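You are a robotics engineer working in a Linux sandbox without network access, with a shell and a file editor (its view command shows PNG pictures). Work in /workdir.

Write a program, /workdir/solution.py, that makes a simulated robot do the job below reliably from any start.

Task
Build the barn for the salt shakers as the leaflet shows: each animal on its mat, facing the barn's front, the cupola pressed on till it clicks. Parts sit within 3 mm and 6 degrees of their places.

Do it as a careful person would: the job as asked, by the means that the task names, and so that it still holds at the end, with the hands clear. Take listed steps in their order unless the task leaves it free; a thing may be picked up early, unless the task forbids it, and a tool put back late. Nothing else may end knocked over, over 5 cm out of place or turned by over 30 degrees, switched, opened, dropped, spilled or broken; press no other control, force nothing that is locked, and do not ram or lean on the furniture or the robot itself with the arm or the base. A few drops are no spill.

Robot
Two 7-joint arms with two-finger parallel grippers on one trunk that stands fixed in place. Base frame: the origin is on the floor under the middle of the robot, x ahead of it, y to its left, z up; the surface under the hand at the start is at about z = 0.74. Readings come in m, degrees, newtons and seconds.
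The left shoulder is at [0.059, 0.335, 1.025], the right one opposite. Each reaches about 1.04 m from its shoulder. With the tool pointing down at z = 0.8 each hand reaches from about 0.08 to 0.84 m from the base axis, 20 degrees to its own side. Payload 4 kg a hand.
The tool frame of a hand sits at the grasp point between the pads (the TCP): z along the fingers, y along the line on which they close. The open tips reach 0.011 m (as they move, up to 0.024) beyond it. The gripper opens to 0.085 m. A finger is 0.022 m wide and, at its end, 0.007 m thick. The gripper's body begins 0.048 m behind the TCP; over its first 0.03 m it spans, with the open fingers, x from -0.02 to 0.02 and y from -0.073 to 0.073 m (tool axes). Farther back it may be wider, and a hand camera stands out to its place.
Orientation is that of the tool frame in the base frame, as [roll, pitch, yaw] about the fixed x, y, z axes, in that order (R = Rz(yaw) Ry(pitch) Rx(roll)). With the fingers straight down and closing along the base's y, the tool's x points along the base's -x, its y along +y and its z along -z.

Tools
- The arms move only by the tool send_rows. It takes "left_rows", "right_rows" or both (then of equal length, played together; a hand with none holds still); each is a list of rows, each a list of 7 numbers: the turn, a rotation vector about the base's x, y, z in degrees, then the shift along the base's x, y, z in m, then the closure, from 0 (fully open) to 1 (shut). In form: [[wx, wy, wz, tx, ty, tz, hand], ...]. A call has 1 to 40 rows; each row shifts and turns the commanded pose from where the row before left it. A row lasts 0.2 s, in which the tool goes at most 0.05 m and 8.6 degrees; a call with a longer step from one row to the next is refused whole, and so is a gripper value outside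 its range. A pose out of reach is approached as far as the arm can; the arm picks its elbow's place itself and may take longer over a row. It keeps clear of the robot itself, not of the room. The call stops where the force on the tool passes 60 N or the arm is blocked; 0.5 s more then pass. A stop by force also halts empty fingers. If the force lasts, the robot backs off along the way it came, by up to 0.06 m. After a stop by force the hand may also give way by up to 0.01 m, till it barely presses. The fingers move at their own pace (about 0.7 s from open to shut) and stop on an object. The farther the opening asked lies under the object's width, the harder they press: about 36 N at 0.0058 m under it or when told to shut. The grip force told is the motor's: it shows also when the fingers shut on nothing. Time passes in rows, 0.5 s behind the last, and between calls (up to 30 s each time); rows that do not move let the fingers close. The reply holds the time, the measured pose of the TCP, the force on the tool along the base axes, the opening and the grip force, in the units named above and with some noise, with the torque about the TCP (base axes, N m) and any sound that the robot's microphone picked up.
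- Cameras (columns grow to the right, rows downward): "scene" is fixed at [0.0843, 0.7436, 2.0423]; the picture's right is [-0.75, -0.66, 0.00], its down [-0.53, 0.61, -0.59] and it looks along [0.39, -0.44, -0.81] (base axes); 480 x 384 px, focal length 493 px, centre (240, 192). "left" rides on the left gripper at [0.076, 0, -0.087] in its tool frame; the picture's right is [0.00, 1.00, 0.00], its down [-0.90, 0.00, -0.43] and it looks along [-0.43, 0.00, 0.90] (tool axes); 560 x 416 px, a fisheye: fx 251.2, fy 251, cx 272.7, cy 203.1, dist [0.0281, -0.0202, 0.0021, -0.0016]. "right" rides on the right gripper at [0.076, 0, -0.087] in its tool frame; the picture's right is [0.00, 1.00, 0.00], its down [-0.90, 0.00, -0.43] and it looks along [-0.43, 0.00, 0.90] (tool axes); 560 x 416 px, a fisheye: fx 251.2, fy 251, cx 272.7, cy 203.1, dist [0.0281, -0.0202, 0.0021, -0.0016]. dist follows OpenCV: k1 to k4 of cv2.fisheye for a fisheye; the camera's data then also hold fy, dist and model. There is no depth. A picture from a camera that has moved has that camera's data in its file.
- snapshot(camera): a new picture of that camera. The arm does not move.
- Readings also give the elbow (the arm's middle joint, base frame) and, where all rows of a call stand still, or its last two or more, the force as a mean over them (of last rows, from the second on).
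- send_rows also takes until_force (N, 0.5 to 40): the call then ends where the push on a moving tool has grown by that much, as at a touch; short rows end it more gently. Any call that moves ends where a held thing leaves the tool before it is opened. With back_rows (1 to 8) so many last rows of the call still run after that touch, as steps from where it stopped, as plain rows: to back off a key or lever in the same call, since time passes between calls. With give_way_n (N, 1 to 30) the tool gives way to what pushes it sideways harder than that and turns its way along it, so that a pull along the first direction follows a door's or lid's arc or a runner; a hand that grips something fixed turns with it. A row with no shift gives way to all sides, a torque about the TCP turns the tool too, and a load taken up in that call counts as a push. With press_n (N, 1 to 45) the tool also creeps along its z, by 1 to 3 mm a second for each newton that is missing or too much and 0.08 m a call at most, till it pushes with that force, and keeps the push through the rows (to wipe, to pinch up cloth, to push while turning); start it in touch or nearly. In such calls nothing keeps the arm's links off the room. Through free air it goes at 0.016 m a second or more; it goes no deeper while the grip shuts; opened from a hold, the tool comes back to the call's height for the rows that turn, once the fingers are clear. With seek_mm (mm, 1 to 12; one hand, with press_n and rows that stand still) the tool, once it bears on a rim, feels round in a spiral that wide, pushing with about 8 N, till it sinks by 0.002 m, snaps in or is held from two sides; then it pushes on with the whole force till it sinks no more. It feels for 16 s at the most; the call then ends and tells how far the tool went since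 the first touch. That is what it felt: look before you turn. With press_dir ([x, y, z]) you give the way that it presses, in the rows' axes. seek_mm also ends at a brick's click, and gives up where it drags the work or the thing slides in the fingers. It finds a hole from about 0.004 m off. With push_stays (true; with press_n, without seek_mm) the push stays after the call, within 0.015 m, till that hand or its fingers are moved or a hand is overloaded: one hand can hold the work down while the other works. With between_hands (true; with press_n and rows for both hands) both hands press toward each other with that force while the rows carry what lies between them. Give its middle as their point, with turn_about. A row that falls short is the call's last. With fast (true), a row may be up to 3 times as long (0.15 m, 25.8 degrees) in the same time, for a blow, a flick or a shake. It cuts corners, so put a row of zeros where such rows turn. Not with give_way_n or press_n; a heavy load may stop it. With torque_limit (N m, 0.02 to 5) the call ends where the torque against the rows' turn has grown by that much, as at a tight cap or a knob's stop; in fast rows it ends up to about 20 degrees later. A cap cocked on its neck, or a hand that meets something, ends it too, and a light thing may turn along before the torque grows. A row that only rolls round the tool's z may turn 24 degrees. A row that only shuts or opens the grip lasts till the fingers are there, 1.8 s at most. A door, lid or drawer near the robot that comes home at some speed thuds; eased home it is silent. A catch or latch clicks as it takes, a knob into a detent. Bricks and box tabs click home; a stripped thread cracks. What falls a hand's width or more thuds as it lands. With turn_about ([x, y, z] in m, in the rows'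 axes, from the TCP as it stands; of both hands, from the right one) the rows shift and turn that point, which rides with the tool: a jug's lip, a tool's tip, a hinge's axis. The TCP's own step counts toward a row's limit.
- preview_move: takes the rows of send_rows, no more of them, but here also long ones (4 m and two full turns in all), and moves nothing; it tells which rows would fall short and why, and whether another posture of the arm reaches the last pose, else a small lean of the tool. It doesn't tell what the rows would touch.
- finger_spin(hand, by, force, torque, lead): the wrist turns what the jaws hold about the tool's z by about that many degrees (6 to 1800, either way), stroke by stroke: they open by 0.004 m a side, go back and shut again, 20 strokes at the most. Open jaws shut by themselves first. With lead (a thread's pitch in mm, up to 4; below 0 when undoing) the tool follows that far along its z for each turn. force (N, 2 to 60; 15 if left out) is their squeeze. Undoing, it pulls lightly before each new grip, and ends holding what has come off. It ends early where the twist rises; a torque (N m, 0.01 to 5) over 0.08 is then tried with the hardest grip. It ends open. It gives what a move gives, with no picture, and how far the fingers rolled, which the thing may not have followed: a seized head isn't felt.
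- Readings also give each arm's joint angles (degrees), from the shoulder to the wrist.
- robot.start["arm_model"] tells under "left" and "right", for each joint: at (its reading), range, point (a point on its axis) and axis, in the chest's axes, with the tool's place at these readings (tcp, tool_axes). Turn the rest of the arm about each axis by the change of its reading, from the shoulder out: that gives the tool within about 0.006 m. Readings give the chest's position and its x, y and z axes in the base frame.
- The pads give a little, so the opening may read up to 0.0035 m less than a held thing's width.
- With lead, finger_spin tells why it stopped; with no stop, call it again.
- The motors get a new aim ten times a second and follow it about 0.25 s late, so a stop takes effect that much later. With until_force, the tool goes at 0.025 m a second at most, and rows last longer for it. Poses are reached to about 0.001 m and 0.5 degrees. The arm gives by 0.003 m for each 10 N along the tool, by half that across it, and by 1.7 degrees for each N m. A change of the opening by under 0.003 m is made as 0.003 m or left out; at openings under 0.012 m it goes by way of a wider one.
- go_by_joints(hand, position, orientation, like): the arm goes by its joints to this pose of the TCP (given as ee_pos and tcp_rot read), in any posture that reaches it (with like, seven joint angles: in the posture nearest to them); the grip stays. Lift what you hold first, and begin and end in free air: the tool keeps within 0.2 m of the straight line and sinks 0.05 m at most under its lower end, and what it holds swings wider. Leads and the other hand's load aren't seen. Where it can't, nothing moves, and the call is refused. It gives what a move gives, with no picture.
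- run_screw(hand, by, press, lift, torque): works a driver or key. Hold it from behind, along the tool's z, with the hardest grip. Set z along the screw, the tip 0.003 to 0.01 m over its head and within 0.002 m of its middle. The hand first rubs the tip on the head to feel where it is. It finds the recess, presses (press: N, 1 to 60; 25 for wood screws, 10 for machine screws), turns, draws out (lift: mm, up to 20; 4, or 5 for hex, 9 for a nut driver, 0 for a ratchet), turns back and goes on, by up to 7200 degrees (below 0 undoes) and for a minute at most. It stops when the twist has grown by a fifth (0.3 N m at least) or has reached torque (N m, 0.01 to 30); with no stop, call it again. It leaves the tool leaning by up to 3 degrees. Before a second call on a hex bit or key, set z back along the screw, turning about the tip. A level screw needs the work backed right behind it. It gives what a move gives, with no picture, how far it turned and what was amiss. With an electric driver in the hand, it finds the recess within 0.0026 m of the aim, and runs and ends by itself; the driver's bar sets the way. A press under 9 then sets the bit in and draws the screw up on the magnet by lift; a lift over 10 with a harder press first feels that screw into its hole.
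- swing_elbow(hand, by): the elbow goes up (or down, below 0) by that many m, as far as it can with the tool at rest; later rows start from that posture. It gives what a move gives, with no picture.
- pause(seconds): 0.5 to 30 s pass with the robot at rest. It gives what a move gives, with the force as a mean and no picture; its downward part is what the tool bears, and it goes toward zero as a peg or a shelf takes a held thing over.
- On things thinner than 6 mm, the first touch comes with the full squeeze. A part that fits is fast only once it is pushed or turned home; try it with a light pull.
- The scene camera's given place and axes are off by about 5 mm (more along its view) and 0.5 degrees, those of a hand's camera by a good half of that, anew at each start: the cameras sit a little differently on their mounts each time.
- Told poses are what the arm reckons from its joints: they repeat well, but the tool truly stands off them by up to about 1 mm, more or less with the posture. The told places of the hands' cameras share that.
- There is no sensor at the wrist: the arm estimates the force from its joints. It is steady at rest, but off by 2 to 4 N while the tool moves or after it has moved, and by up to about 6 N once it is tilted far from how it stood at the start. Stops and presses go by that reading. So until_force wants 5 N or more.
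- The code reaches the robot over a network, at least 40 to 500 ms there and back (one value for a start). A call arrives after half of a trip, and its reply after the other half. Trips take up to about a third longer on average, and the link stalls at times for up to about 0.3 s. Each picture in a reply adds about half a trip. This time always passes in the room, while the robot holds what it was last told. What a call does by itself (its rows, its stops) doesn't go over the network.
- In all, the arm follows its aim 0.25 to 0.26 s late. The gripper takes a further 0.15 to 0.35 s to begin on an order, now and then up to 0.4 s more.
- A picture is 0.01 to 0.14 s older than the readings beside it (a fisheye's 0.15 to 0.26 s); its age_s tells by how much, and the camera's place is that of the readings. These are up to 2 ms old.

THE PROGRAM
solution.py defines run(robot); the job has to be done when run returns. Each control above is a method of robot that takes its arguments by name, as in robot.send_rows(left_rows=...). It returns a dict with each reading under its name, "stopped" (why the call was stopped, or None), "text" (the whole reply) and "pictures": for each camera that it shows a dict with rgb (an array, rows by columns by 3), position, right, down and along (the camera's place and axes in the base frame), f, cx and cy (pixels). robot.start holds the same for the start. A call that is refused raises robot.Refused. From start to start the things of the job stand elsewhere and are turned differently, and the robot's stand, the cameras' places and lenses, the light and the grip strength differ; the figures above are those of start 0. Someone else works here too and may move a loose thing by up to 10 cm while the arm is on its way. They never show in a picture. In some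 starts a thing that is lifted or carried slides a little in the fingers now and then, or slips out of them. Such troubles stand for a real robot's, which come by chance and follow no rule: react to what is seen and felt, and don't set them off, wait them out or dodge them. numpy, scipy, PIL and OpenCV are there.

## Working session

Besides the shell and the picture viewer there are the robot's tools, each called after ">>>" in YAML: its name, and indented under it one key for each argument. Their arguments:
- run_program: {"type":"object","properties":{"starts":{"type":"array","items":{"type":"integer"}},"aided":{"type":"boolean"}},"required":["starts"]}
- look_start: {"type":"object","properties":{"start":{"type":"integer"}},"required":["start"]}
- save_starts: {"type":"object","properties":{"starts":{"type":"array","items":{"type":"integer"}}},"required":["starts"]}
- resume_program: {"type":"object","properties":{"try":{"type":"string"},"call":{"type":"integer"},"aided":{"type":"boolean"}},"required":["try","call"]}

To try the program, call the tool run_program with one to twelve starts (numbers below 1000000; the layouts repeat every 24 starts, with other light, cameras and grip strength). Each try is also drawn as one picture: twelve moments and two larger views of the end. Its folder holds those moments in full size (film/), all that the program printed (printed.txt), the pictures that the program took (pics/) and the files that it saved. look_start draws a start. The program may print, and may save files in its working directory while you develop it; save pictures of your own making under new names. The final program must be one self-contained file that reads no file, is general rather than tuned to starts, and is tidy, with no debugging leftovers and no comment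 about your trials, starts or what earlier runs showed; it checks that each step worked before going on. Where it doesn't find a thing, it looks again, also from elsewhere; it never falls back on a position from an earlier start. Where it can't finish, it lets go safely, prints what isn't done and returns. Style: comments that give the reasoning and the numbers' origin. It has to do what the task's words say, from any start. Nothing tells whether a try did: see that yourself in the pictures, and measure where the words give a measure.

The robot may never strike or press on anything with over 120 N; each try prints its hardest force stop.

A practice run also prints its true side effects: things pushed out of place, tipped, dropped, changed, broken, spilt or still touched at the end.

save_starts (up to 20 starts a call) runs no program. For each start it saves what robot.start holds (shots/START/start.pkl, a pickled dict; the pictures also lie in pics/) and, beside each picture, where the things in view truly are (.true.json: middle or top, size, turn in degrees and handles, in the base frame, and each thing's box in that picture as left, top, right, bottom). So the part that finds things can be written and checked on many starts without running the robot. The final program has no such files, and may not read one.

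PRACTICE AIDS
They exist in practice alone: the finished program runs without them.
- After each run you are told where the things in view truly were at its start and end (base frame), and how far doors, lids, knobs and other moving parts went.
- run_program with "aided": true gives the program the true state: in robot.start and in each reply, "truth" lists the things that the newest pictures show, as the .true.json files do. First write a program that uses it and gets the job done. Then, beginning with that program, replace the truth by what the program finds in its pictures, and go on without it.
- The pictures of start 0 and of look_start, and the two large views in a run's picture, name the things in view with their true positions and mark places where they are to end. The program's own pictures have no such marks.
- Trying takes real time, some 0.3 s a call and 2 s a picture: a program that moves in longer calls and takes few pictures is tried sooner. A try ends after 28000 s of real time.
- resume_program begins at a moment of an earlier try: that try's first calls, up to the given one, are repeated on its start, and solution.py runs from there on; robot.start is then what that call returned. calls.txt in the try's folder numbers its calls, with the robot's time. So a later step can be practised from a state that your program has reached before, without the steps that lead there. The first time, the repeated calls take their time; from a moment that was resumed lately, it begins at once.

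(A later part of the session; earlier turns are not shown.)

```bash
cd /workdir; cat src/c_vision.py src/d_search.py
```

```text
# ----------------------------------------------------------------------------
# Vision: draw the shapes where they are thought to be, and move them until the
# drawing's edges lie on the picture's. Edges are taken relative to the colours
# around them, so that neither exposure nor colour cast changes them.
# ----------------------------------------------------------------------------

FISHEYE_REACH = 1.10    # rad off the axis at which the fisheye's round frame begins


class Picture:
    """A hand camera's picture, with the true pose of the camera and what rode on the hand."""

    def __init__(self, data, camera, riders, blur=0.8):
        self.rgb = np.float32(data["rgb"])
        self.lens = {key: data[key] for key in ("f", "fy", "cx", "cy", "dist")}
        self.camera, self.riders, self.blur = camera, riders, blur

    def pixels(self, rays):
        """Where rays (in the camera's axes) meet the picture, and whether they do."""
        lens = self.lens
        off = np.hypot(rays[..., 0], rays[..., 1]) + 1e-9
        theta = np.arctan2(off, rays[..., 2])
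        bent = theta * np.polyval([*lens["dist"][::-1], 1], theta * theta) / off
        u, v = lens["f"] * bent * rays[..., 0] + lens["cx"] - 0.5, lens["fy"] * bent * rays[..., 1] + lens["cy"] - 0.5
        height, width = self.rgb.shape[:2]
        inside = (theta < FISHEYE_REACH) & (u > 1) & (v > 1) & (u < width - 2) & (v < height - 2)
        return np.float32(u), np.float32(v), inside

    def shows(self, points):
        return self.pixels(apply(inv(self.camera), points))[2]

    def move(self, by):
        """Take the picture to have been made from a slightly different pose."""
        self.camera, self.riders = by @ self.camera, [(shape, by @ T) for shape, T in self.riders]


class View:
    """A pinhole camera with square pixels of `pitch` rad; pixel (0, 0) looks along (left, top, 1)."""

    def __init__(self, eye, pitch, left, top, width, height):
        self.eye, self.pitch, self.left, self.top = eye, pitch, left, top
        self.width, self.height = width, height
        self.x = np.float32(left + pitch * np.arange(width))[None, :]
        self.y = np.float32(top + pitch * np.arange(height))[:, None]

    def finer(self, times):
        inset = self.pitch * (1 - 1 / times) / 2
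        return View(self.eye, self.pitch / times, self.left - inset, self.top - inset,
                    self.width * times, self.height * times)

    def rays(self):
        return np.dstack(np.broadcast_arrays(self.x, self.y, np.float32(1)))

    def window(self, points):
        """Rows and columns that cover points given in the view's axes, or None."""
        depth = points[:, 2]
        if depth.max() <= 1:
            return None
        if depth.min() <= 1:
            return slice(0, self.height), slice(0, self.width)
        at = (points[:, :2] / depth[:, None] - (self.left, self.top)) / self.pitch
        (c0, r0), (c1, r1) = np.maximum(at.min(0), 0), np.minimum(at.max(0) + 1, (self.width, self.height))
        return (slice(int(r0), int(r1)), slice(int(c0), int(c1))) if int(c0) < int(c1) and int(r0) < int(r1) else None

    def take(self, picture):
        """The picture as this view would have taken it, and where it has any."""
        u, v, inside = picture.pixels(self.rays() @ np.float32(self.eye[:3, :3].T @ picture.camera[:3, :3]))
        shrink = self.pitch * picture.lens["f"]
        rgb = cv2.GaussianBlur(picture.rgb, (0, 0), 0.35 * shrink) if shrink > 1.5 else picture.rgb
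        return cv2.remap(rgb, u, v, cv2.INTER_CUBIC, borderMode=cv2.BORDER_REPLICATE), inside


def aimed(origin, target):
    """A camera pose that looks at the target, with the world's up at the picture's top."""
    along = unit(target - origin)
    right = unit(np.cross(along + (1e-4, 0, 0), (0, 0, 1)))
    right = unit(right - along * (right @ along))
    return frame(origin, np.c_[right, np.cross(along, right), along])


def draw(view, things):
    """Colour, inverse depth and index (-1 for bare table) of the (shape, pose) things."""
    size = view.height, view.width
    colour, light = np.empty((*size, 3), np.float32), np.ones(size, np.float32)
    colour[:] = TABLE_GREY
    near, owner = np.zeros(size, np.float32), np.full(size, -1, np.int16)
    for index, (shape, T) in enumerate(things):
        eye = inv(T) @ view.eye
        seen = inv(eye)
        if view.window(apply(seen, shape.corners)) is None:
            continue
        for solid in shape.solids:
            window = view.window(apply(seen, solid.corners))
            if window is None:
                continue
            x, y = view.x[:, window[1]], view.y[window[0]]
            if solid.paint:
                rows, columns = np.nonzero(owner[window] == index)
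                points = np.c_[x[0, columns], y[rows, 0], np.ones(len(rows))] / near[window][rows, columns, None]
                inside = solid.outside(apply(eye, points)) < 0
                colour[window][rows[inside], columns[inside]] = solid.colour
                continue
            hit = solid.cast(eye, x, y)
            if hit is not None:
                ahead = hit[0] > near[window]
                near[window][ahead], owner[window][ahead], colour[window][ahead] = hit[0][ahead], index, solid.colour
                # The room is lit from above: in the pictures an upright face has 0.68 of a top's brightness.
                light[window][ahead] = 0.68 + 0.32 * (hit[1](ahead) @ T[2, :3]) if shape.shaded else 1
    return colour * light[..., None], near, owner


# Brightness and two colour differences. Colour counts more, since shadows leave it alone.
OPPONENTS = np.float32([[1 / 3, 1 / 3, 1 / 3], [1.2, -1.2, 0], [0.5, 0.5, -1]])


def slopes(image):
    return [cv2.Sobel(image, cv2.CV_32F, *order, scale=1 / 8) for order in ((1, 0), (0, 1))]


def edges(rgb, blur):
    """Six gradients a pixel, scaled so that any clear edge has about the same strength."""
    level = cv2.blur(cv2.blur(rgb, (21, 21)), (21, 21)) + 25       # the 25 keeps grain out of the blacks
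    g = np.dstack([(s / level) @ OPPONENTS.T for s in slopes(cv2.GaussianBlur(rgb, (0, 0), blur))])
    return g / np.sqrt(cv2.GaussianBlur((g * g).sum(2), (0, 0), 2.5) + 0.025 ** 2)[..., None]


def grown(mask, by):
    return cv2.dilate(np.uint8(mask), cv2.getStructuringElement(cv2.MORPH_ELLIPSE, (2 * by + 1,) * 2)) > 0


def framing(picture, things, coarseness):
    """A view that holds what a picture shows of some things, or None. Coarseness 1 keeps the picture's detail."""
    points = np.concatenate([apply(T, shape.skin(12)) for shape, T in things])
    points = points[picture.shows(points)]
    if len(points) < 4:
        return None
    origin = picture.camera[:3, 3]
    towards = points - origin
    eye = aimed(origin, origin + (towards / np.linalg.norm(towards, axis=1, keepdims=True)).mean(0))
    local = apply(inv(eye), points)
    flat = np.clip(local[:, :2] / np.maximum(local[:, 2:], 1), -1.6, 1.6)
    pitch = coarseness / picture.lens["f"]
    margin = 8 * pitch + 0.02
    low, span = flat.min(0) - margin, np.ptp(flat, axis=0) + 2 * margin
    pitch = max(pitch, coarseness * math.sqrt(span.prod() / 150000))
    return View(eye, pitch, *low, *(int(s / pitch) for s in span))


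class Match:
    """The drawn edges of some things in one picture, as 3D points that can be moved over it."""

    CELL = 7    # px; within a cell the drawn and the seen edges are taken to differ by one factor

    def __init__(self, picture, things, others, coarseness):
        self.count = 0
        view = self.view = framing(picture, things, coarseness)
        if view is None:
            return
        times = int(np.clip(math.sqrt(120000 / (view.width * view.height)), 1, 3))
        colour, near, owner = draw(view.finer(times), things + others + picture.riders)
        size = view.width, view.height
        own = (owner >= 0) & (owner < len(things))
        own_near = cv2.resize(cv2.dilate(near * own, np.ones((times, times), np.uint8)), size, interpolation=cv2.INTER_NEAREST_EXACT)
        other_near = cv2.resize(near * ~own, size, interpolation=cv2.INTER_NEAREST_EXACT)
        rgb, inside = view.take(picture)
        # An edge moves with the surface in front. Where that is another thing's, it tells nothing of ours.
        spread = cv2.dilate(own_near, cv2.getStructuringElement(cv2.MORPH_ELLIPSE, (7, 7)))
        usable = (spread > 0) & ~grown((other_near > 1.04 * spread) & (spread > 0) | ~inside, 3)
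        self.rgb, self.drawn = rgb, cv2.resize(colour, size, interpolation=cv2.INTER_AREA)
        self.seen = edges(rgb, 0.8)
        drawn = edges(self.drawn, math.hypot(0.8, picture.blur / (view.pitch * picture.lens["f"])))
        strength = cv2.GaussianBlur((drawn * drawn).sum(2), (0, 0), 1)
        rows, columns = np.nonzero(usable & (strength > 0.15))
        self.count = len(rows)
        if self.count == 0:
            return
        self.edges = drawn[rows, columns]
        self.slopes = np.stack([s[rows, columns] for s in slopes(drawn)], -1)
        self.points = apply(view.eye, view.rays()[rows, columns] / spread[rows, columns, None])
        self.cells = np.unique(rows // self.CELL * 10000 + columns // self.CELL, return_inverse=True)[1]

    def compare(self, move):
        """The seen edges under the points after a move, and the points in the view's axes."""
        view = self.view
        local = apply(inv(view.eye) @ move, self.points)
        at = np.float32((local[:, :2] / local[:, 2:] - (view.left, view.top)) / view.pitch)
        at = np.pad(at, ((0, -len(at) % 64), (0, 0))).reshape(-1, 64, 2)
        seen = [cv2.remap(self.seen[..., k:k + 3], at, None, cv2.INTER_CUBIC) for k in (0, 3)]
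        return np.dstack(seen).reshape(-1, 6)[:self.count], local

    def step(self, move, pivot):
        """Gauss-Newton's matrix and right side for a further shift and turn in the axes of `pivot`."""
        seen, local = self.compare(move)
        cells = self.cells
        both, drawn2, seen2 = (np.bincount(cells, (a * b).sum(1)) for a, b in
                               ((seen, self.edges), (self.edges, self.edges), (seen, seen)))
        gain = np.clip(both / drawn2, 0, 1.5)
        misfit = (seen2 - gain * both) / np.bincount(cells)
        weight = (1 / (0.1 + np.maximum(misfit, 0)))[cells]
        gain = gain[cells]
        pivot = inv(self.view.eye) @ pivot
        axes = pivot[:3, :3].T
        motion = np.concatenate([np.broadcast_to(axes, (self.count, 3, 3)),
                                 np.cross(axes, (local - pivot[:3, 3])[:, None]) * (math.pi / 180)], 1)
        flow = (motion[..., :2] - motion[..., 2:] * (local[:, :2] / local[:, 2:])[:, None]) \
            / (local[:, 2, None, None] * self.view.pitch)
        J = (self.slopes @ flow.transpose(0, 2, 1) * (gain * np.sqrt(weight))[:, None, None]).reshape(-1, 6)
        residual = ((seen - gain[:, None] * self.edges) * np.sqrt(weight)[:, None]).ravel()
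        return J.T @ J, -J.T @ residual, (flow * flow).sum(2).mean(0) ** 0.5

    def sums(self, move):
        seen = self.compare(move)[0]
        return np.array([(seen * self.edges).sum(), (self.edges ** 2).sum(), (seen ** 2).sum()])


class Fit:
    """What a fit found: the pose, how well its edges agree (-1 to 1), how many pixels
    took part, and the standard deviations (mm and degrees) that remain."""

    def __init__(self, T, score=0.0, count=0, doubt=np.full(6, np.inf)):
        self.pose, self.score, self.count, self.doubt = T, score, count, doubt


ON_TABLE = (30, 30, 0, 0, 0, 30)
SHARED_PIXELS = 60      # neighbouring pixels err together: this many count as one measurement


def fit(parts, guess, pictures, others=(), freedom=ON_TABLE, axes=np.eye(3), levels=(3, 1.7, 1)):
    """Refine the pose of a rigid group of (shape, pose in the group) from coarse to fine. `freedom` holds
    the standard deviations of the guess: shifts along and turns about `axes`, 0 for what is known."""
    free = np.flatnonzero(freedom)
    prior = 1 / np.array(freedom, float)[free] ** 2
    T, gone = guess, np.zeros(6)
    for coarseness in levels:
        things = [(shape, T @ place) for shape, place in parts]
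        matches = [m for m in (Match(p, things, list(others), coarseness) for p in pictures) if m.count > 20]
        if not matches:
            return Fit(T)
        drawn_at = inv(T)
        for _ in range(12):
            steps = [m.step(T @ drawn_at, frame(T[:3, 3], axes)) for m in matches]
            H = sum(s[0] for s in steps)[np.ix_(free, free)] / SHARED_PIXELS + np.diag(prior)
            delta = np.zeros(6)
            delta[free] = np.linalg.solve(H, sum(s[1] for s in steps)[free] / SHARED_PIXELS - prior * gone[free])
            pixels = max(norm(s[2] * delta) for s in steps)
            delta *= min(1, 1.5 / (pixels + 1e-9))
            gone += delta
            T = frame(T[:3, 3] + axes @ delta[:3], spin(axes @ delta[3:]) @ T[:3, :3])
            if pixels < 0.03:
                break
    both, drawn2, seen2 = sum(m.sums(T @ drawn_at) for m in matches)
    doubt = np.zeros(6)
    doubt[free] = np.sqrt(np.diag(np.linalg.inv(H)))
    return Fit(T, both / math.sqrt(drawn2 * seen2 + 1e-9), sum(m.count for m in matches), doubt)


# ----------------------------------------------------------------------------
# Search: slide drawings of a thing over a picture that has been bent into a
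# view straight down. Such a view changes slowly with the thing's distance from
# the point under the camera and not at all with its bearing, so one set of
# drawings serves a whole ring of tiles.
# ----------------------------------------------------------------------------

TILE = 80       # px; a drawing takes the middle half, which leaves half a tile to slide over


def overhead(origin, drop, grain, ahead, size):
    """A view straight down with pixels of `grain` mm at `drop` below, centred `ahead` along x."""
    half = grain * (size - 1) / 2
    return View(frame(origin, np.diag([1, -1, -1])), grain / drop, (ahead - half) / drop, -half / drop, size, size)


def spectrum(edge_image, weight):
    return fft.rfft2(np.dstack([edge_image, weight]).transpose(2, 0, 1))


def unexplained(picture, view, known):
    """The picture's edges in a view, less those that the known things account for."""
    rgb, inside = view.take(picture)
    colour, _, owner = draw(view, known + picture.riders)
    seen, drawn = edges(rgb, 1.0), edges(colour, 1.2)
    both, drawn2 = (cv2.GaussianBlur((e * drawn).sum(2), (0, 0), 1.5) for e in (seen, drawn))
    seen -= np.clip(both / (drawn2 + 0.02), 0, 1.5)[..., None] * drawn
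    return seen * ~grown(~inside | (owner >= len(known)), 2)[..., None]


class Pattern:
    """The looks of a group of (shape, pose) parts in one way of resting on the table."""

    def __init__(self, parts, rest):
        corners = np.concatenate([apply(rest @ place, shape.corners) for shape, place in parts])
        self.middle = (corners.min(0) + corners.max(0)) / 2
        self.radius = norm(np.ptp(corners, axis=0)) / 2
        self.parts, self.centred = parts, shifted(rest, -self.middle)
        self.grain = max(2.2, self.radius / 20)
        self.turns = 24 if self.radius < 60 else 40
        # Tiles lie half a tile apart, or closer for a thing so tall that its looks change quickly.
        self.stride = TILE // 2 if np.ptp(corners[:, 2]) < 200 else 6
        self.drawn = {}

    def drawings(self, drop, ahead):
        """Spectra of the group's edges and outline, turned step by step, `ahead` of a camera."""
        if (drop, ahead) in self.drawn:
            return self.drawn[drop, ahead]
        view = overhead((0, 0, drop), drop, self.grain, ahead, TILE).finer(2)
        spectra = []
        for yaw in np.arange(self.turns) * 360 / self.turns:
            T = pose(ahead, yaw=yaw) @ self.centred
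            colour, _, owner = draw(view, [(shape, T @ place) for shape, place in self.parts])
            e = edges(cv2.resize(colour, (TILE, TILE), interpolation=cv2.INTER_AREA), 1.1)
            spectra.append(spectrum(e / norm(e), np.float32(grown(owner[::2, ::2] >= 0, 2))).conj())
        return self.drawn.setdefault((drop, ahead), np.complex64(spectra))

    def sightings(self, picture, known, centre, reach):
        """(score, pose) of the best match in each tile of a picture within reach of a centre."""
        origin = picture.camera[:3, 3]
        drop, span = origin[2] - self.middle[2], self.grain * self.stride
        if drop < 60:
            return []
        # Look out to where the table is seen at 35 degrees.
        rings = int(min(1.4 * drop, norm(centre[:2] - origin[:2]) + reach) / span + 1.5)
        size = 2 * rings * self.stride + TILE
        seen = unexplained(picture, overhead(origin, drop, self.grain, 0, size), known)
        shifts = np.arange(-self.stride // 2, self.stride // 2 + 1)
        found = []
        for ring in range(rings):
            bearings = math.ceil(2 * math.pi * (ring + 0.3)) if ring else 1
            for bearing in np.arange(bearings) * 360 / bearings:
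                tile = pose(*origin[:2], self.middle[2], bearing) @ pose(ring * span)
                if norm(tile[:2, 3] - centre[:2]) > reach + 0.7 * span or not picture.shows(tile[:3, 3]):
                    continue
                turn = tile[:2, :2].T          # the picture's rows run against y
                start = (size - 1) / 2 + turn @ (np.array([ring * self.stride, 0]) - (TILE - 1) / 2)
                across, down = (cv2.warpAffine(seen[..., k:k + 3], np.c_[turn, start], (TILE, TILE),
                                               flags=cv2.INTER_LINEAR | cv2.WARP_INVERSE_MAP) for k in (0, 3))
                e = np.dstack([a * across + b * down for a, b in np.float32(turn.T)])
                product = spectrum(e, (e * e).sum(2)) * self.drawings(1.2 ** round(math.log(drop, 1.2)), ring * span)
                both, energy = (fft.irfft2(p)[:, shifts][:, :, shifts] for p in (product[:, :6].sum(1), product[:, 6]))
                score = both / np.sqrt(np.abs(energy) + 20)
                step, row, column = np.unravel_index(score.argmax(), score.shape)
                T = tile @ pose(self.grain * shifts[column], -self.grain * shifts[row], yaw=step * 360 / self.turns)
                if norm(T[:2, 3] - centre[:2]) < reach:
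                    found.append((float(score.max()), T @ self.centred))
        return found


def candidates(parts, rests, pictures, known, centre, reach):
    """Likely poses, best first: a sighting counts more where another picture agrees with it."""
    found = []
    for rest in rests:
        pattern = Pattern(parts, rest)
        found += [(score, index, T) for index, picture in enumerate(pictures)
                  for score, T in pattern.sightings(picture, known, centre, reach)]
    found = sorted(found, key=lambda f: -f[0])[:60]
    close = max(12, pattern.radius / 6)

    def backing(index, T):
        return max((s for s, i, U in found if i != index and norm(U[:3, 3] - T[:3, 3]) < close), default=0)
    kept = []
    for _, _, T in sorted(found, key=lambda f: -f[0] - 0.5 * backing(*f[1:])):
        if not any(np.all(np.less(apart(T, U), (close, 25))) for U in kept):
            kept.append(T)
    return kept


def presence(things, pictures, others):
    """How well (-1 to 1) the things account for what the others leave unexplained where they stand."""
    sums = np.zeros(3)
    for picture in pictures:
        view = framing(picture, things, 1.5)
        if view is None:
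            continue
        rgb, inside = view.take(picture)
        (without, _, hider), (colour, _, owner) = (draw(view, picture.riders + others + more) for more in ([], things))
        seen, without, drawn = edges(rgb, 0.8), edges(without, 1.1), edges(colour, 1.1)
        change = ((drawn - without) ** 2).sum(2) > 0.05
        change &= ~grown(~inside | (owner >= 0) & (owner < len(picture.riders)), 2)
        seen, drawn = (seen - 0.8 * without)[change], (drawn - without)[change]
        sums += (seen * drawn).sum(), (seen * seen).sum(), (drawn * drawn).sum()
    # The 25 is the strength of a few mm of edge: a scrap that happens to fit proves nothing.
    return sums[0] / math.sqrt((sums[1] + 25) * (sums[2] + 25))
```

```bash
cd /workdir; cat src/e_arm.py src/f_grasps.py src/g_scene.py
```

```text
# ----------------------------------------------------------------------------
# The arms: what they reach, how they get round things, and the calls that move them.
# ----------------------------------------------------------------------------


class Setback(Exception):
    """Something went wrong that a new look and another try may put right."""


DOWN = pose(pitch=180)      # a tool that points down, with its camera on the robot's side
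REACH = 731                 # shoulder to wrist; 735 would be the stretched arm
CRUISE_GAP = 20             # kept on the way: errors of a far look (3) and of a fast row (5), with room to spare
NEAR_GAP = 3                # kept in slow, straight moves among things that were seen from close by


def coordinates(T, near):
    """Position, lean (a level rotation vector) and yaw of a tool, with the yaw within half a turn of `near`."""
    axis = np.cross((0, 0, -1), T[:3, 2])
    lean = axis / (norm(axis) + 1e-12) * angle((0, 0, -1), T[:3, 2])
    yaw = heading(spin(-lean) @ T[:3, :3] @ DOWN[:3, :3])
    return np.array([*T[:3, 3], *lean[:2], near + wrap(yaw - near)])


def tool_at(c):
    return frame(c[:3], spin((c[3], c[4], 0))) @ pose(yaw=c[5]) @ DOWN


class Arm:
    """An arm's geometry, reckoned with the elbow up. The robot swings it outward, which only gives more room."""

    def __init__(self, side):
        self.sign = 1 if side == "left" else -1
        self.shoulder = np.array([59, 335 * self.sign, 1025])
        self.home = pose(370, 490 * self.sign, 1110, 150 * self.sign) @ DOWN     # over the top of anything on the table

    def wrist(self, T):
        """The wrist's centre, from the shoulder."""
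        return T[:3, 3] - WRIST_BACK * T[:3, 2] - self.shoulder

    def joints(self, T):
        x, y, z = self.wrist(T)
        span = min(max(math.hypot(x, y, z), 200), UPPER_ARM + FOREARM - 1e-6)
        bearing, rise = math.degrees(math.atan2(y, x)), math.degrees(math.atan2(z, math.hypot(x, y)))
        j2 = 90 - rise - math.degrees(math.acos((UPPER_ARM ** 2 + span ** 2 - FOREARM ** 2) / (2 * UPPER_ARM * span)))
        j4 = math.degrees(math.acos((span ** 2 - UPPER_ARM ** 2 - FOREARM ** 2) / (2 * UPPER_ARM * FOREARM)))
        R = pose(yaw=bearing, pitch=j2 + j4)[:3, :3].T @ T[:3, :3]
        j5, j6, j7 = (math.degrees(math.atan2(*p)) for p in
                      ((R[1, 2], R[0, 2]), (math.hypot(R[0, 2], R[1, 2]), R[2, 2]), (-R[2, 1], R[2, 0])))
        return [-self.sign * bearing, j2, 0, j4, self.sign * j5, j6, self.sign * j7]

    def ease(self, T):
        """1 for a pose well within all limits, 0 at the edge of one, below 0 beyond it. The joints' ranges are
        cut by what the elbow's outward swing takes; the wrist stays off the trunk and over the table."""
        wrist = self.wrist(T)
        span, (x, y, _) = norm(wrist), wrist + self.shoulder
        if span > REACH:
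            return -1
        j5, j6, j7 = self.joints(T)[4:]
        return min(1, (REACH - span) / 50, (span - 280) / 50, (x - 220) / 50, (630 - abs(y)) / 40, (y * self.sign + 260) / 80,
                   (125 - abs(j5)) / 30, (j6 - 10) / 15, (113 - j6) / 10, (j7 + 150) / 25, (172 - j7) / 25)

    def links(self, T):
        j1, j2, _, j4 = self.joints(T)[:4]
        upper = pose(*self.shoulder, -self.sign * j1, j2)
        return list(zip(LINKS, (upper, upper @ pose(z=UPPER_ARM, pitch=j4))))

    def coordinates(self, T, j7=None):
        """A tool's coordinates, with the yaw counted in whole turns as the last joint has to make them."""
        j1, *_, usual = self.joints(T)
        return coordinates(T, self.sign * (180 - j1 - (usual if j7 is None else j7)))

    def leg(self, a, b, step):
        """Poses between two sets of coordinates, drawn in toward the shoulder where they are out of reach."""
        count = math.ceil(max(norm((b - a)[:3]) / step, (norm((b - a)[3:5]) + abs(b[5] - a[5])) / 8))
        poses = [tool_at(a + (b - a) * (i + 1) / count) for i in range(count)]
        return [shifted(T, self.wrist(T) * min(REACH / norm(self.wrist(T)) - 1, 0)) for T in poses]

    def route(self, start, goal, body, room, j7=None):
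        """The lowest clear way, as three lists of poses: straight up, across, straight down. None if there is none."""
        a, b = self.coordinates(start, j7), self.coordinates(goal)
        rising, sinking = (min(NEAR_GAP, room.gap(body(T), NEAR_GAP + 1) - 1) for T in (start, goal))

        def clear(poses, gap):
            return all(room.clears(body(T), gap) and self.joints(T)[5] < 115 and norm(self.wrist(T)) > 255 for T in poses)
        for level in np.arange(min(a[2], b[2]), max(a[2], b[2]) + 250, 25):
            top, over = (np.r_[c[:2], max(c[2], level), c[3:]] for c in (a, b))
            up, across, down = self.leg(a, top, 15), self.leg(top, over, 36), self.leg(over, b, 15)
            if clear((up[-1:] or [start]) + across[::-1], CRUISE_GAP) and clear(up, rising) and clear(down, sinking):
                return up, across, down
        return None


class Link:
    """The line to the robot, with its latest readings."""

    def __init__(self, robot):
        self.robot, self.reading = robot, robot.start
        self.clicks = 0

    def call(self, control, **arguments):
        try:
            self.reading = getattr(self.robot, control)(**arguments)
        except self.robot.Refused as refusal:
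            raise Setback(f"the robot refused {control}: {refusal}") from None
        self.clicks += any(line.startswith("heard") and ("snap" in line or "click" in line)
                           for line in self.reading["text"].splitlines())
        return self.reading


class Hand:
    """One hand: its commanded pose and opening, its camera, and the thing that it holds."""

    def __init__(self, link, side):
        self.link, self.side, self.arm = link, side, Arm(side)
        self.aim, self.opening = self.pose, OPEN
        self.mount = MOUNT
        self.load = self.held = None        # the name of what it holds, and that thing's pose in the tool frame

    def read(self, key):
        return self.link.reading[f"{self.side}_{key}"]

    @property
    def pose(self):
        return pose(*np.multiply(self.read("ee_pos"), 1000), *self.read("tcp_rot")[::-1])

    @property
    def width(self):
        return min(1000 * self.read("width"), OPEN)

    def body(self, T, width=None, load=None):
        """All that moves with the tool, at a pose of it: as it is now, or with another opening and (shape, pose) load."""
        if width is None:
            width, load = self.width, self.load and (SHAPES[self.load], self.held)
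        things = [(gripper(round(width)), T), (WRIST, T), *self.arm.links(T)]
        return [(load[0], T @ load[1]), *things] if load else things

    def send(self, path, **options):
        """Go through poses, one a row, and tell why the move was stopped, or None."""
        closure = min(max(1 - self.opening / OPEN, 0), 1)
        rows = [[*turn_between(A, B), *(B[:3, 3] - A[:3, 3]) / 1000, closure] for A, B in zip([self.aim, *path], path)]
        for first in range(0, len(rows), 40):
            reply = self.link.call("send_rows", **{f"{self.side}_rows": np.array(rows[first:first + 40]).tolist()}, **options)
            if reply["stopped"]:
                self.aim = self.pose
                return reply["stopped"]
            self.aim = path[:first + 40][-1]
        return None

    def follow(self, path):
        """Go through free air and come to rest; three still rows let the lag run out."""
        goal = path[-1]
        for _ in range(3):
            stopped = self.send([*path, goal, goal, goal])
            if stopped:
                raise Setback(f"the {self.side} hand was stopped: {stopped}")
            off, turned = apart(self.pose, goal)
            if off < 1.6 and turned < 0.8:
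                return
            self.aim = self.pose
            if off > 12 or turned > 6:
                break
            path = between(self.aim, goal, 10, 4)
        raise Setback(f"the {self.side} hand stays {off:.0f} mm and {turned:.0f} degrees off its aim")

    def move(self, goal, step=20):
        self.follow(between(self.aim, goal, step, step / 5))

    def feel(self, path, force=7):
        """Go slowly along a straight path until the tool meets something; tell whether it did.
        The force reading wanders by 2 to 4 N in a move, so less than 7 would stop it for nothing."""
        start, way = self.aim, path[-1][:3, 3] - self.aim[:3, 3]
        if not self.send([*path, path[-1]], until_force=force):
            return False
        # After a touch the commanded pose lies on the path, as far along as the tool got.
        self.aim = shifted(start, way * ((self.pose - start)[:3, 3] @ way) / (way @ way))
        return True

    def press(self, force, **options):
        """Push straight down for three seconds."""
        self.send([self.aim] * 15, press_n=force, press_dir=[0, 0, -1], **options)
        self.aim = self.pose

    def open_to(self, opening):
        """An opening of 0 grips: the fingers stop on what is between them."""
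        self.opening = opening
        self.send([self.aim])

    def snapshot(self):
        """The camera's data, and the tool's pose that goes with them."""
        data = self.link.robot.snapshot(camera=self.side)["pictures"][self.side]
        u, _, v = np.linalg.svd(np.c_[data["right"], data["down"], data["along"]])
        return data, frame(1000 * np.array(data["position"]), u @ v) @ inv(MOUNT)

    def picture(self, shot=None):
        data, tool = shot or self.snapshot()
        return Picture(data, tool @ self.mount, [(gripper(round(self.width)), tool)])

    def calibrate(self, shots):
        """Find how the camera sits from the open fingers, which stay put in pictures while all else blurs away."""
        data = {**shots[0][0], "rgb": np.mean([data["rgb"] for data, _ in shots], axis=0)}
        found = fit([(gripper(OPEN), np.eye(4))], DOWN, [Picture(data, DOWN @ MOUNT, [])],
                    freedom=(3, 3, 3, 1, 1, 1), levels=(8, 4, 2, 1))
        self.mount = inv(found.pose) @ DOWN @ MOUNT


# ----------------------------------------------------------------------------
# Grasps, in each thing's own frame, and the choice among them.
# ----------------------------------------------------------------------------

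# A felt grasp takes a thing by so little that its depth is found by touch.
Grasp = collections.namedtuple("Grasp", "tool width cost felt")
Access = collections.namedtuple("Access", "opening margin retreat")
Plan = collections.namedtuple("Plan", "hand grasp goal cost")

CLEAR = 16          # lifted by this, a part's tabs (10) are well out of their slots
FEEL_FROM = 8       # a felt grasp is approached to this height, and from there straight down
LEAST_GAP = 1.5     # three times what a close look errs by


def bites(centre, width, past, turns=(0,), sides=(0,), cost=0):
    """Grasps whose fingertips go `past` a centre, closing along y turned by `turns` and tipped by `sides`."""
    return [Grasp(pose(*centre, turn, roll=side) @ pose(pitch=-lean) @ pose(yaw=flip) @ DOWN @ pose(z=past - tip_reach(width)),
                  width, cost + abs(side) / 40 + abs(lean) / 300, False)
            for turn, side, lean, flip in itertools.product(turns, sides, range(-90, 91, 15), (0, 180))]


def pinches(top, width, depth, leans, cost=0):
    """Felt grasps that close along x, with the pads' lowest edge at a depth under the level frame `top`
    and the middle of what they touch right under it. The pads' ends are flat to 7.9 either side;
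    as they lean, that middle moves out to their low corner."""
    grasps = []
    for lean, flip in itertools.product(leans, (90, -90)):
        tips = top @ pose(z=-depth, roll=lean) @ pose(y=7.9 * np.sign(lean))
        tips = shifted(tips, -top[:3, 1] * (inv(top) @ tips)[1, 3] * max(1 - abs(lean) / (4.5 * depth), 0))
        grasps.append(Grasp(tips @ pose(yaw=flip) @ DOWN @ pose(z=-tip_reach(width)), width, cost + abs(lean) / 60, True))
    return grasps


def plate_bites(offsets, z, thickness, past):
    return [grasp for x in offsets for grasp in bites((x, 0, z), thickness, past, cost=abs(x) / 100)]


VANE_LYING = pose(z=TABLE_Z + 6.2, roll=100)        # on its collar and the edge of its arrow
GRASPS = {
    # The base has nothing to hold but the 74.2 between two slots; the fingers go 6.4 into them.
    BASE: [grasp for x in (0, -STALL, STALL) for grasp in
           pinches(pose(x), 74.2, 6.3, range(-36, 37, 6), cost=1.5 * abs(x) / STALL)],
    BACK_WALL: plate_bites((0, -30, 30, -60, 60, -90, 90), 76, 8, 8),
    END_WALL: plate_bites((0, -18, 18), 80, 8, 8),
    DIVIDER: plate_bites((0, -14, 14), 41, 8, 6),
    GATE: plate_bites((0, -19, 19, -23, 23), 22, 6, 5) + [g for y in (-4, -7) for g in bites((0, y, 17), 67.6, 6, turns=(90,))],
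    GABLE: plate_bites((0,), 90, 6, 8),
    RAIL: plate_bites((0, -12, 12, -16, 16, -68, 68), 15, 6, 6),
    LOFT: bites((0, 0, 16), 10, 8, turns=(90,)) + bites((0, 0, 16), 40, 8, cost=0.7),
    ROOF: bites((0, 0, 133), 32, 7, turns=(0, 90)) + bites((0, 0, 135), 32, 5, turns=(0, 90), cost=0.3),
    # The knuckles stand 32 proud of the pads and the walls only 37 from a mat's middle: outer animals go by the head.
    COW: bites((0, 5, 30.2), 29.5, 5, turns=(90,)) + bites((0, -17.9, 46.4), 23.7, 5, sides=(18,)),
    PIG: bites((0, 2, 22.8), 30, 7, turns=(90,)),
    RABBIT: bites((0, -5.7, 66), 19.6, 7, turns=(90,)) + bites((0, -7.5, 59), 5.8, 8, sides=(-15,), cost=0.5),
    HEN: bites((0, -12.8, 54.6), 15.8, 7, turns=(90,)),
    OWL: bites((0, 2.5, 27.4), 40.4, 5, turns=(90,)) + bites((0, 0, 50), 34.7, 3, turns=(90, 60, 120), cost=0.5),
    CUPOLA: bites((0, 0, 23), 32, 10, turns=range(0, 180, 30)),
    # Lying, the vane is taken by the two ends of its arrow, 2.6 over the table; standing, by its tail's faces.
    VANE: pinches(pose(z=ARROW_Z, roll=-100), 52.2, 2.4, (0, 12, 24, 36)) + bites((-19, 0, ARROW_Z), 3, 6),
}


def access(name, T, grasp, room):
    """How the fingers best get to and from a grasp on a thing at T, or None: their opening, the
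    least gap on the way, and how far back along the tool the hand is free to open fully."""
    tool, itself = T @ grasp.tool, Room([] if grasp.felt else [(SHAPES[name], T)])
    if grasp.felt:
        tool = raised(tool, FEEL_FROM)

    def hand(width, back):
        return [(shape, tool @ pose(z=-back)) for shape in (gripper(round(width)), WRIST)]
    # Shut to within 2 of the thing on either side, the fingers must not have met another part of it yet.
    if not (itself.clears(hand(grasp.width + 4, 0), 1) and room.clears(hand(grasp.width, 0), 1)):
        return None
    margin, opening = LEAST_GAP, None
    # Under 13 the gripper would open by way of a wider opening. The base's slots leave 1 of play a side.
    for width in (76.3,) if name == "base" else np.clip(grasp.width + np.array([7, 10, 14, 20]), 13, OPEN):
        way = [part for back in (0, 8, 18, 30, 45) for part in hand(width, back)]
        least = itself.gap(way, room.gap(way, 8))
        if least > margin:
            margin, opening = least, width
    retreat = next((back for back in (70, 90, 120) if opening and room.clears(hand(OPEN, back), 15)), None)
    return Access(opening, margin, retreat) if retreat else None


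def effort(arm, tool):
    """What speaks against working with the tool there: little ease, or much lean."""
    ease = min(arm.ease(tool), arm.ease(raised(tool, 30)), arm.ease(tool @ pose(z=-70)) + 0.1)
    return 1 - ease + (angle(tool[:3, 2], (0, 0, -1)) / 50) ** 2 if ease >= 0 else math.inf


def hover(name, goal, room):
    """Where a thing waits over its goal: a little to one side if it would else brush past a neighbour."""
    def clearance(T):
        return room.gap([(SHAPES[name], T)], 5.5)
    return max((raised(goal, CLEAR) @ pose(x, y) for x, y in ((0, 0), (0, -7), (7, 0), (-7, 0), (0, 7))), key=clearance)


def choose(hands, name, start, goals, room):
    """The best way to carry a thing from its start to one of the goals, or None."""
    grasps, options = GRASPS[SHAPES[name]], []
    for (index, grasp), hand in itertools.product(enumerate(grasps), hands):
        taking = grasp.cost + effort(hand.arm, start @ grasp.tool)
        if taking < math.inf:
            options += [(taking + effort(hand.arm, goal @ grasp.tool), index, number, hand) for number, goal in enumerate(goals)]

    @functools.lru_cache(maxsize=None)
    def tightness(index, number):
        way = access(name, start if number is None else goals[number], grasps[index], room)
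        return (max(7 - way.margin, 0) / 4) ** 2 if way else math.inf
    best, plan = math.inf, None
    for cost, index, number, hand in sorted(options, key=lambda option: option[0]):
        if cost >= best:
            break
        if cost + tightness(index, None) >= best or cost + tightness(index, None) + tightness(index, number) >= best:
            continue
        grasp, goal = grasps[index], goals[number]
        body = functools.partial(hand.body, width=grasp.width, load=(SHAPES[name], inv(grasp.tool)))
        if hand.arm.route(raised(start, CLEAR) @ grasp.tool, hover(name, goal, room) @ grasp.tool, body, room):
            best = cost + tightness(index, None) + tightness(index, number)
            plan = Plan(hand, grasp, number, best)
    return plan


# ----------------------------------------------------------------------------
# The scene: where each thing is thought to be, and how that is kept up to date.
# ----------------------------------------------------------------------------

# How each loose thing rests on the table, in the order of the search: large and plain things first.
RESTS = {"rack": pose(z=TABLE_Z + 16), "base": pose(z=TABLE_Z + 20), "loft": pose(z=TABLE_Z + LOFT_THICK),
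         "roof": pose(z=TABLE_Z + TAB), "leaflet": pose(z=TABLE_Z + 6, roll=-30),
         **dict.fromkeys(("owl", "hen", "pig", "cupola", "rabbit", "cow"), pose(z=TABLE_Z)), "vane": VANE_LYING}
THERE = 0.5         # the presence from which a thing counts as seen where it is expected
GLIMPSED = 0.45     # and from which a sighting from afar is worth a closer look
CAMERA_ERROR = (0.6, 0.6, 0.6, 0.15, 0.15, 0.15)       # the arm's 1 mm at most, and what calibrating leaves
TABLE_MIDDLE = np.array([600, 0])
# Where the hands look from to see it all, as (x, y to the hand's own side, z, yaw, lean): they cover the table twice.
SURVEY = {"left": [(500, 360, 1040, 15, 0), (660, 330, 1120, 90, 0), (520, 120, 1040, 0, 0)],
          "right": [(500, 360, 1040, -15, 0), (680, 330, 1050, -15, 15), (660, 30, 1050, 0, 20), (500, 30, 1040, 0, 0)]}


def kit(name):
    """A thing as it is at the start, as (shape, pose) parts: the rack is full."""
    inmates = RACK_PLACES if name == "rack" else {}
    return [(SHAPES[name], np.eye(4)), *((SHAPES[part], pose(*at)) for part, at in inmates.items())]


def placed(parts, T):
    return [(shape, T @ place) for shape, place in parts]


class Scene:
    def __init__(self):
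        self.poses, self.supports = {}, {}      # a thing without a support rests on the table

    def copy(self):
        twin = Scene()
        twin.poses, twin.supports = dict(self.poses), dict(self.supports)
        return twin

    def add(self, name, T, support=None):
        self.poses[name], self.supports[name] = T, support

    def enter(self, name, T):
        """Add a thing as it is at the start."""
        self.add(name, T)
        for part, at in RACK_PLACES.items() if name == "rack" else ():
            self.add(part, T @ pose(*at), name)

    def remove(self, name):
        del self.poses[name], self.supports[name]

    def stack(self, name):
        """A thing and all that stands on it."""
        return [name] + [top for other, support in self.supports.items() if support == name for top in self.stack(other)]

    def foot(self, name):
        return self.foot(self.supports[name]) if self.supports[name] else name

    def things(self, but=()):
        return [(SHAPES[name], T) for name, T in self.poses.items() if name not in but]

    def parts(self, name):
        return [(SHAPES[top], inv(self.poses[name]) @ self.poses[top]) for top in self.stack(name)]

    def move(self, name, T):
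        by = T @ inv(self.poses[name])
        for top in self.stack(name):
            self.poses[top] = by @ self.poses[top]

    def room(self, but=()):
        return Room([TABLE, *self.things(but)])

    def refit(self, name, pictures, loads=(), levels=(5, 3, 1.7, 1)):
        """Correct where a thing stands on the table; tell whether the pictures show it there."""
        parts, others = self.parts(name), [*self.things(self.stack(name)), *loads]
        found = fit(parts, self.poses[name], pictures, others, levels=levels)
        if presence(placed(parts, found.pose), pictures, others) < THERE:
            return False
        self.move(name, found.pose)
        return True

    def align(self, support, pictures, loads=()):
        """Take out what each camera's told pose is off by, so that whatever
        is then measured in the pictures is measured from this support."""
        others = [*self.things(self.stack(support)), *loads]
        for picture in pictures:
            camera = picture.camera
            parts = placed(self.parts(support), inv(camera) @ self.poses[support])
            picture.move(camera @ inv(fit(parts, camera, [picture], others, CAMERA_ERROR, levels=(1.7, 1)).pose))

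    def search(self, name, parts, pictures, centre, reach):
        """(presence, pose) of the likeliest place on the table for some parts, within reach of a centre."""
        known = self.things(self.stack(name) if name in self.poses else ())
        room, large = Room(known), SHAPES[name].radius > 180
        guesses = candidates(parts, [RESTS[name]], pictures, known, centre, reach)
        best = 0, None
        for guess in itertools.islice((T for T in guesses if room.clears(placed(parts, T), -8)), 4):
            T = fit(parts, guess, pictures, known, levels=(6, 3, 1.7) if large else (3, 1.7)).pose
            if room.clears(placed(parts, T), -3):
                best = max(best, (presence(placed(parts, T), pictures, known), T), key=lambda found: found[0])
        return best


def viewpoints(hand, targets, others, unlike, allowed):
    """Up to three tool poses, best first, from which a hand's camera sees much of some things,
    and from another side than the cameras at the places `unlike`."""
    corners = np.concatenate([apply(T, shape.corners) for shape, T in targets])
    centre, size = (corners.min(0) + corners.max(0)) / 2, norm(np.ptp(corners, axis=0)) / 2
    now = hand.aim @ hand.mount

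    def worth(eye, hiders):
        pitch = size / norm(centre - eye) / 14
        owner = draw(View(aimed(eye, centre), pitch, -16 * pitch, -16 * pitch, 33, 33), targets + hiders)[2]
        baseline = min((min(angle(eye - centre, side * (old - centre)) for side in (1, -1)) for old in unlike), default=90)
        return math.sqrt(np.sum((owner >= 0) & (owner < len(targets)))) * pitch * min(baseline / 50, 1)

    def tool_for(eye):
        # The things are to appear over the fingers: in the picture's middle, or to one side of it.
        tools = [aimed(eye, centre) @ pose(yaw=roll) @ pose(roll=-8) @ pose(pitch=aside) @ inv(hand.mount)
                 for roll in range(0, 360, 30) for aside in (0, -28, 28)]
        eased = [(hand.arm.ease(T), T) for T in tools]
        usable = sorted(((apart(hand.aim, T)[1] / 120 - ease, index) for index, (ease, T) in enumerate(eased) if ease > 0.2 and T[2, 2] < -0.3))
        return next((tools[index] for _, index in usable[:6] if allowed(tools[index])), None)

    found = []
    ahead = apply(inv(now), centre)
    if ahead[2] > 0 and abs(ahead[0]) < 0.7 * ahead[2] and -0.5 < ahead[1] / ahead[2] < 0.1 and allowed(hand.aim):
        found.append((1.5 * worth(now[:3, 3], others + hand.body(hand.aim)[:1]), hand.aim))       # staying saves a move
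    eyes = [centre + pose(yaw=bearing, pitch=-rise)[:3, 0] * (size + distance)
            for bearing in range(0, 360, 24) for rise in (20, 40, 60, 85) for distance in (140, 210, 290)]
    tools = ((worth(eye, []), eye) for eye in eyes if norm(eye - hand.arm.shoulder) < REACH + 230)
    for bound, eye in sorted(tools, key=lambda option: -option[0]):
        if len(found) >= 3 and bound <= found[0][0]:
            break
        tool = tool_for(eye)
        if tool is not None:
            found = sorted([*found, (worth(eye, others), tool)], key=lambda option: -option[0])
    return [tool for value, tool in found[:3] if value > 0]
```

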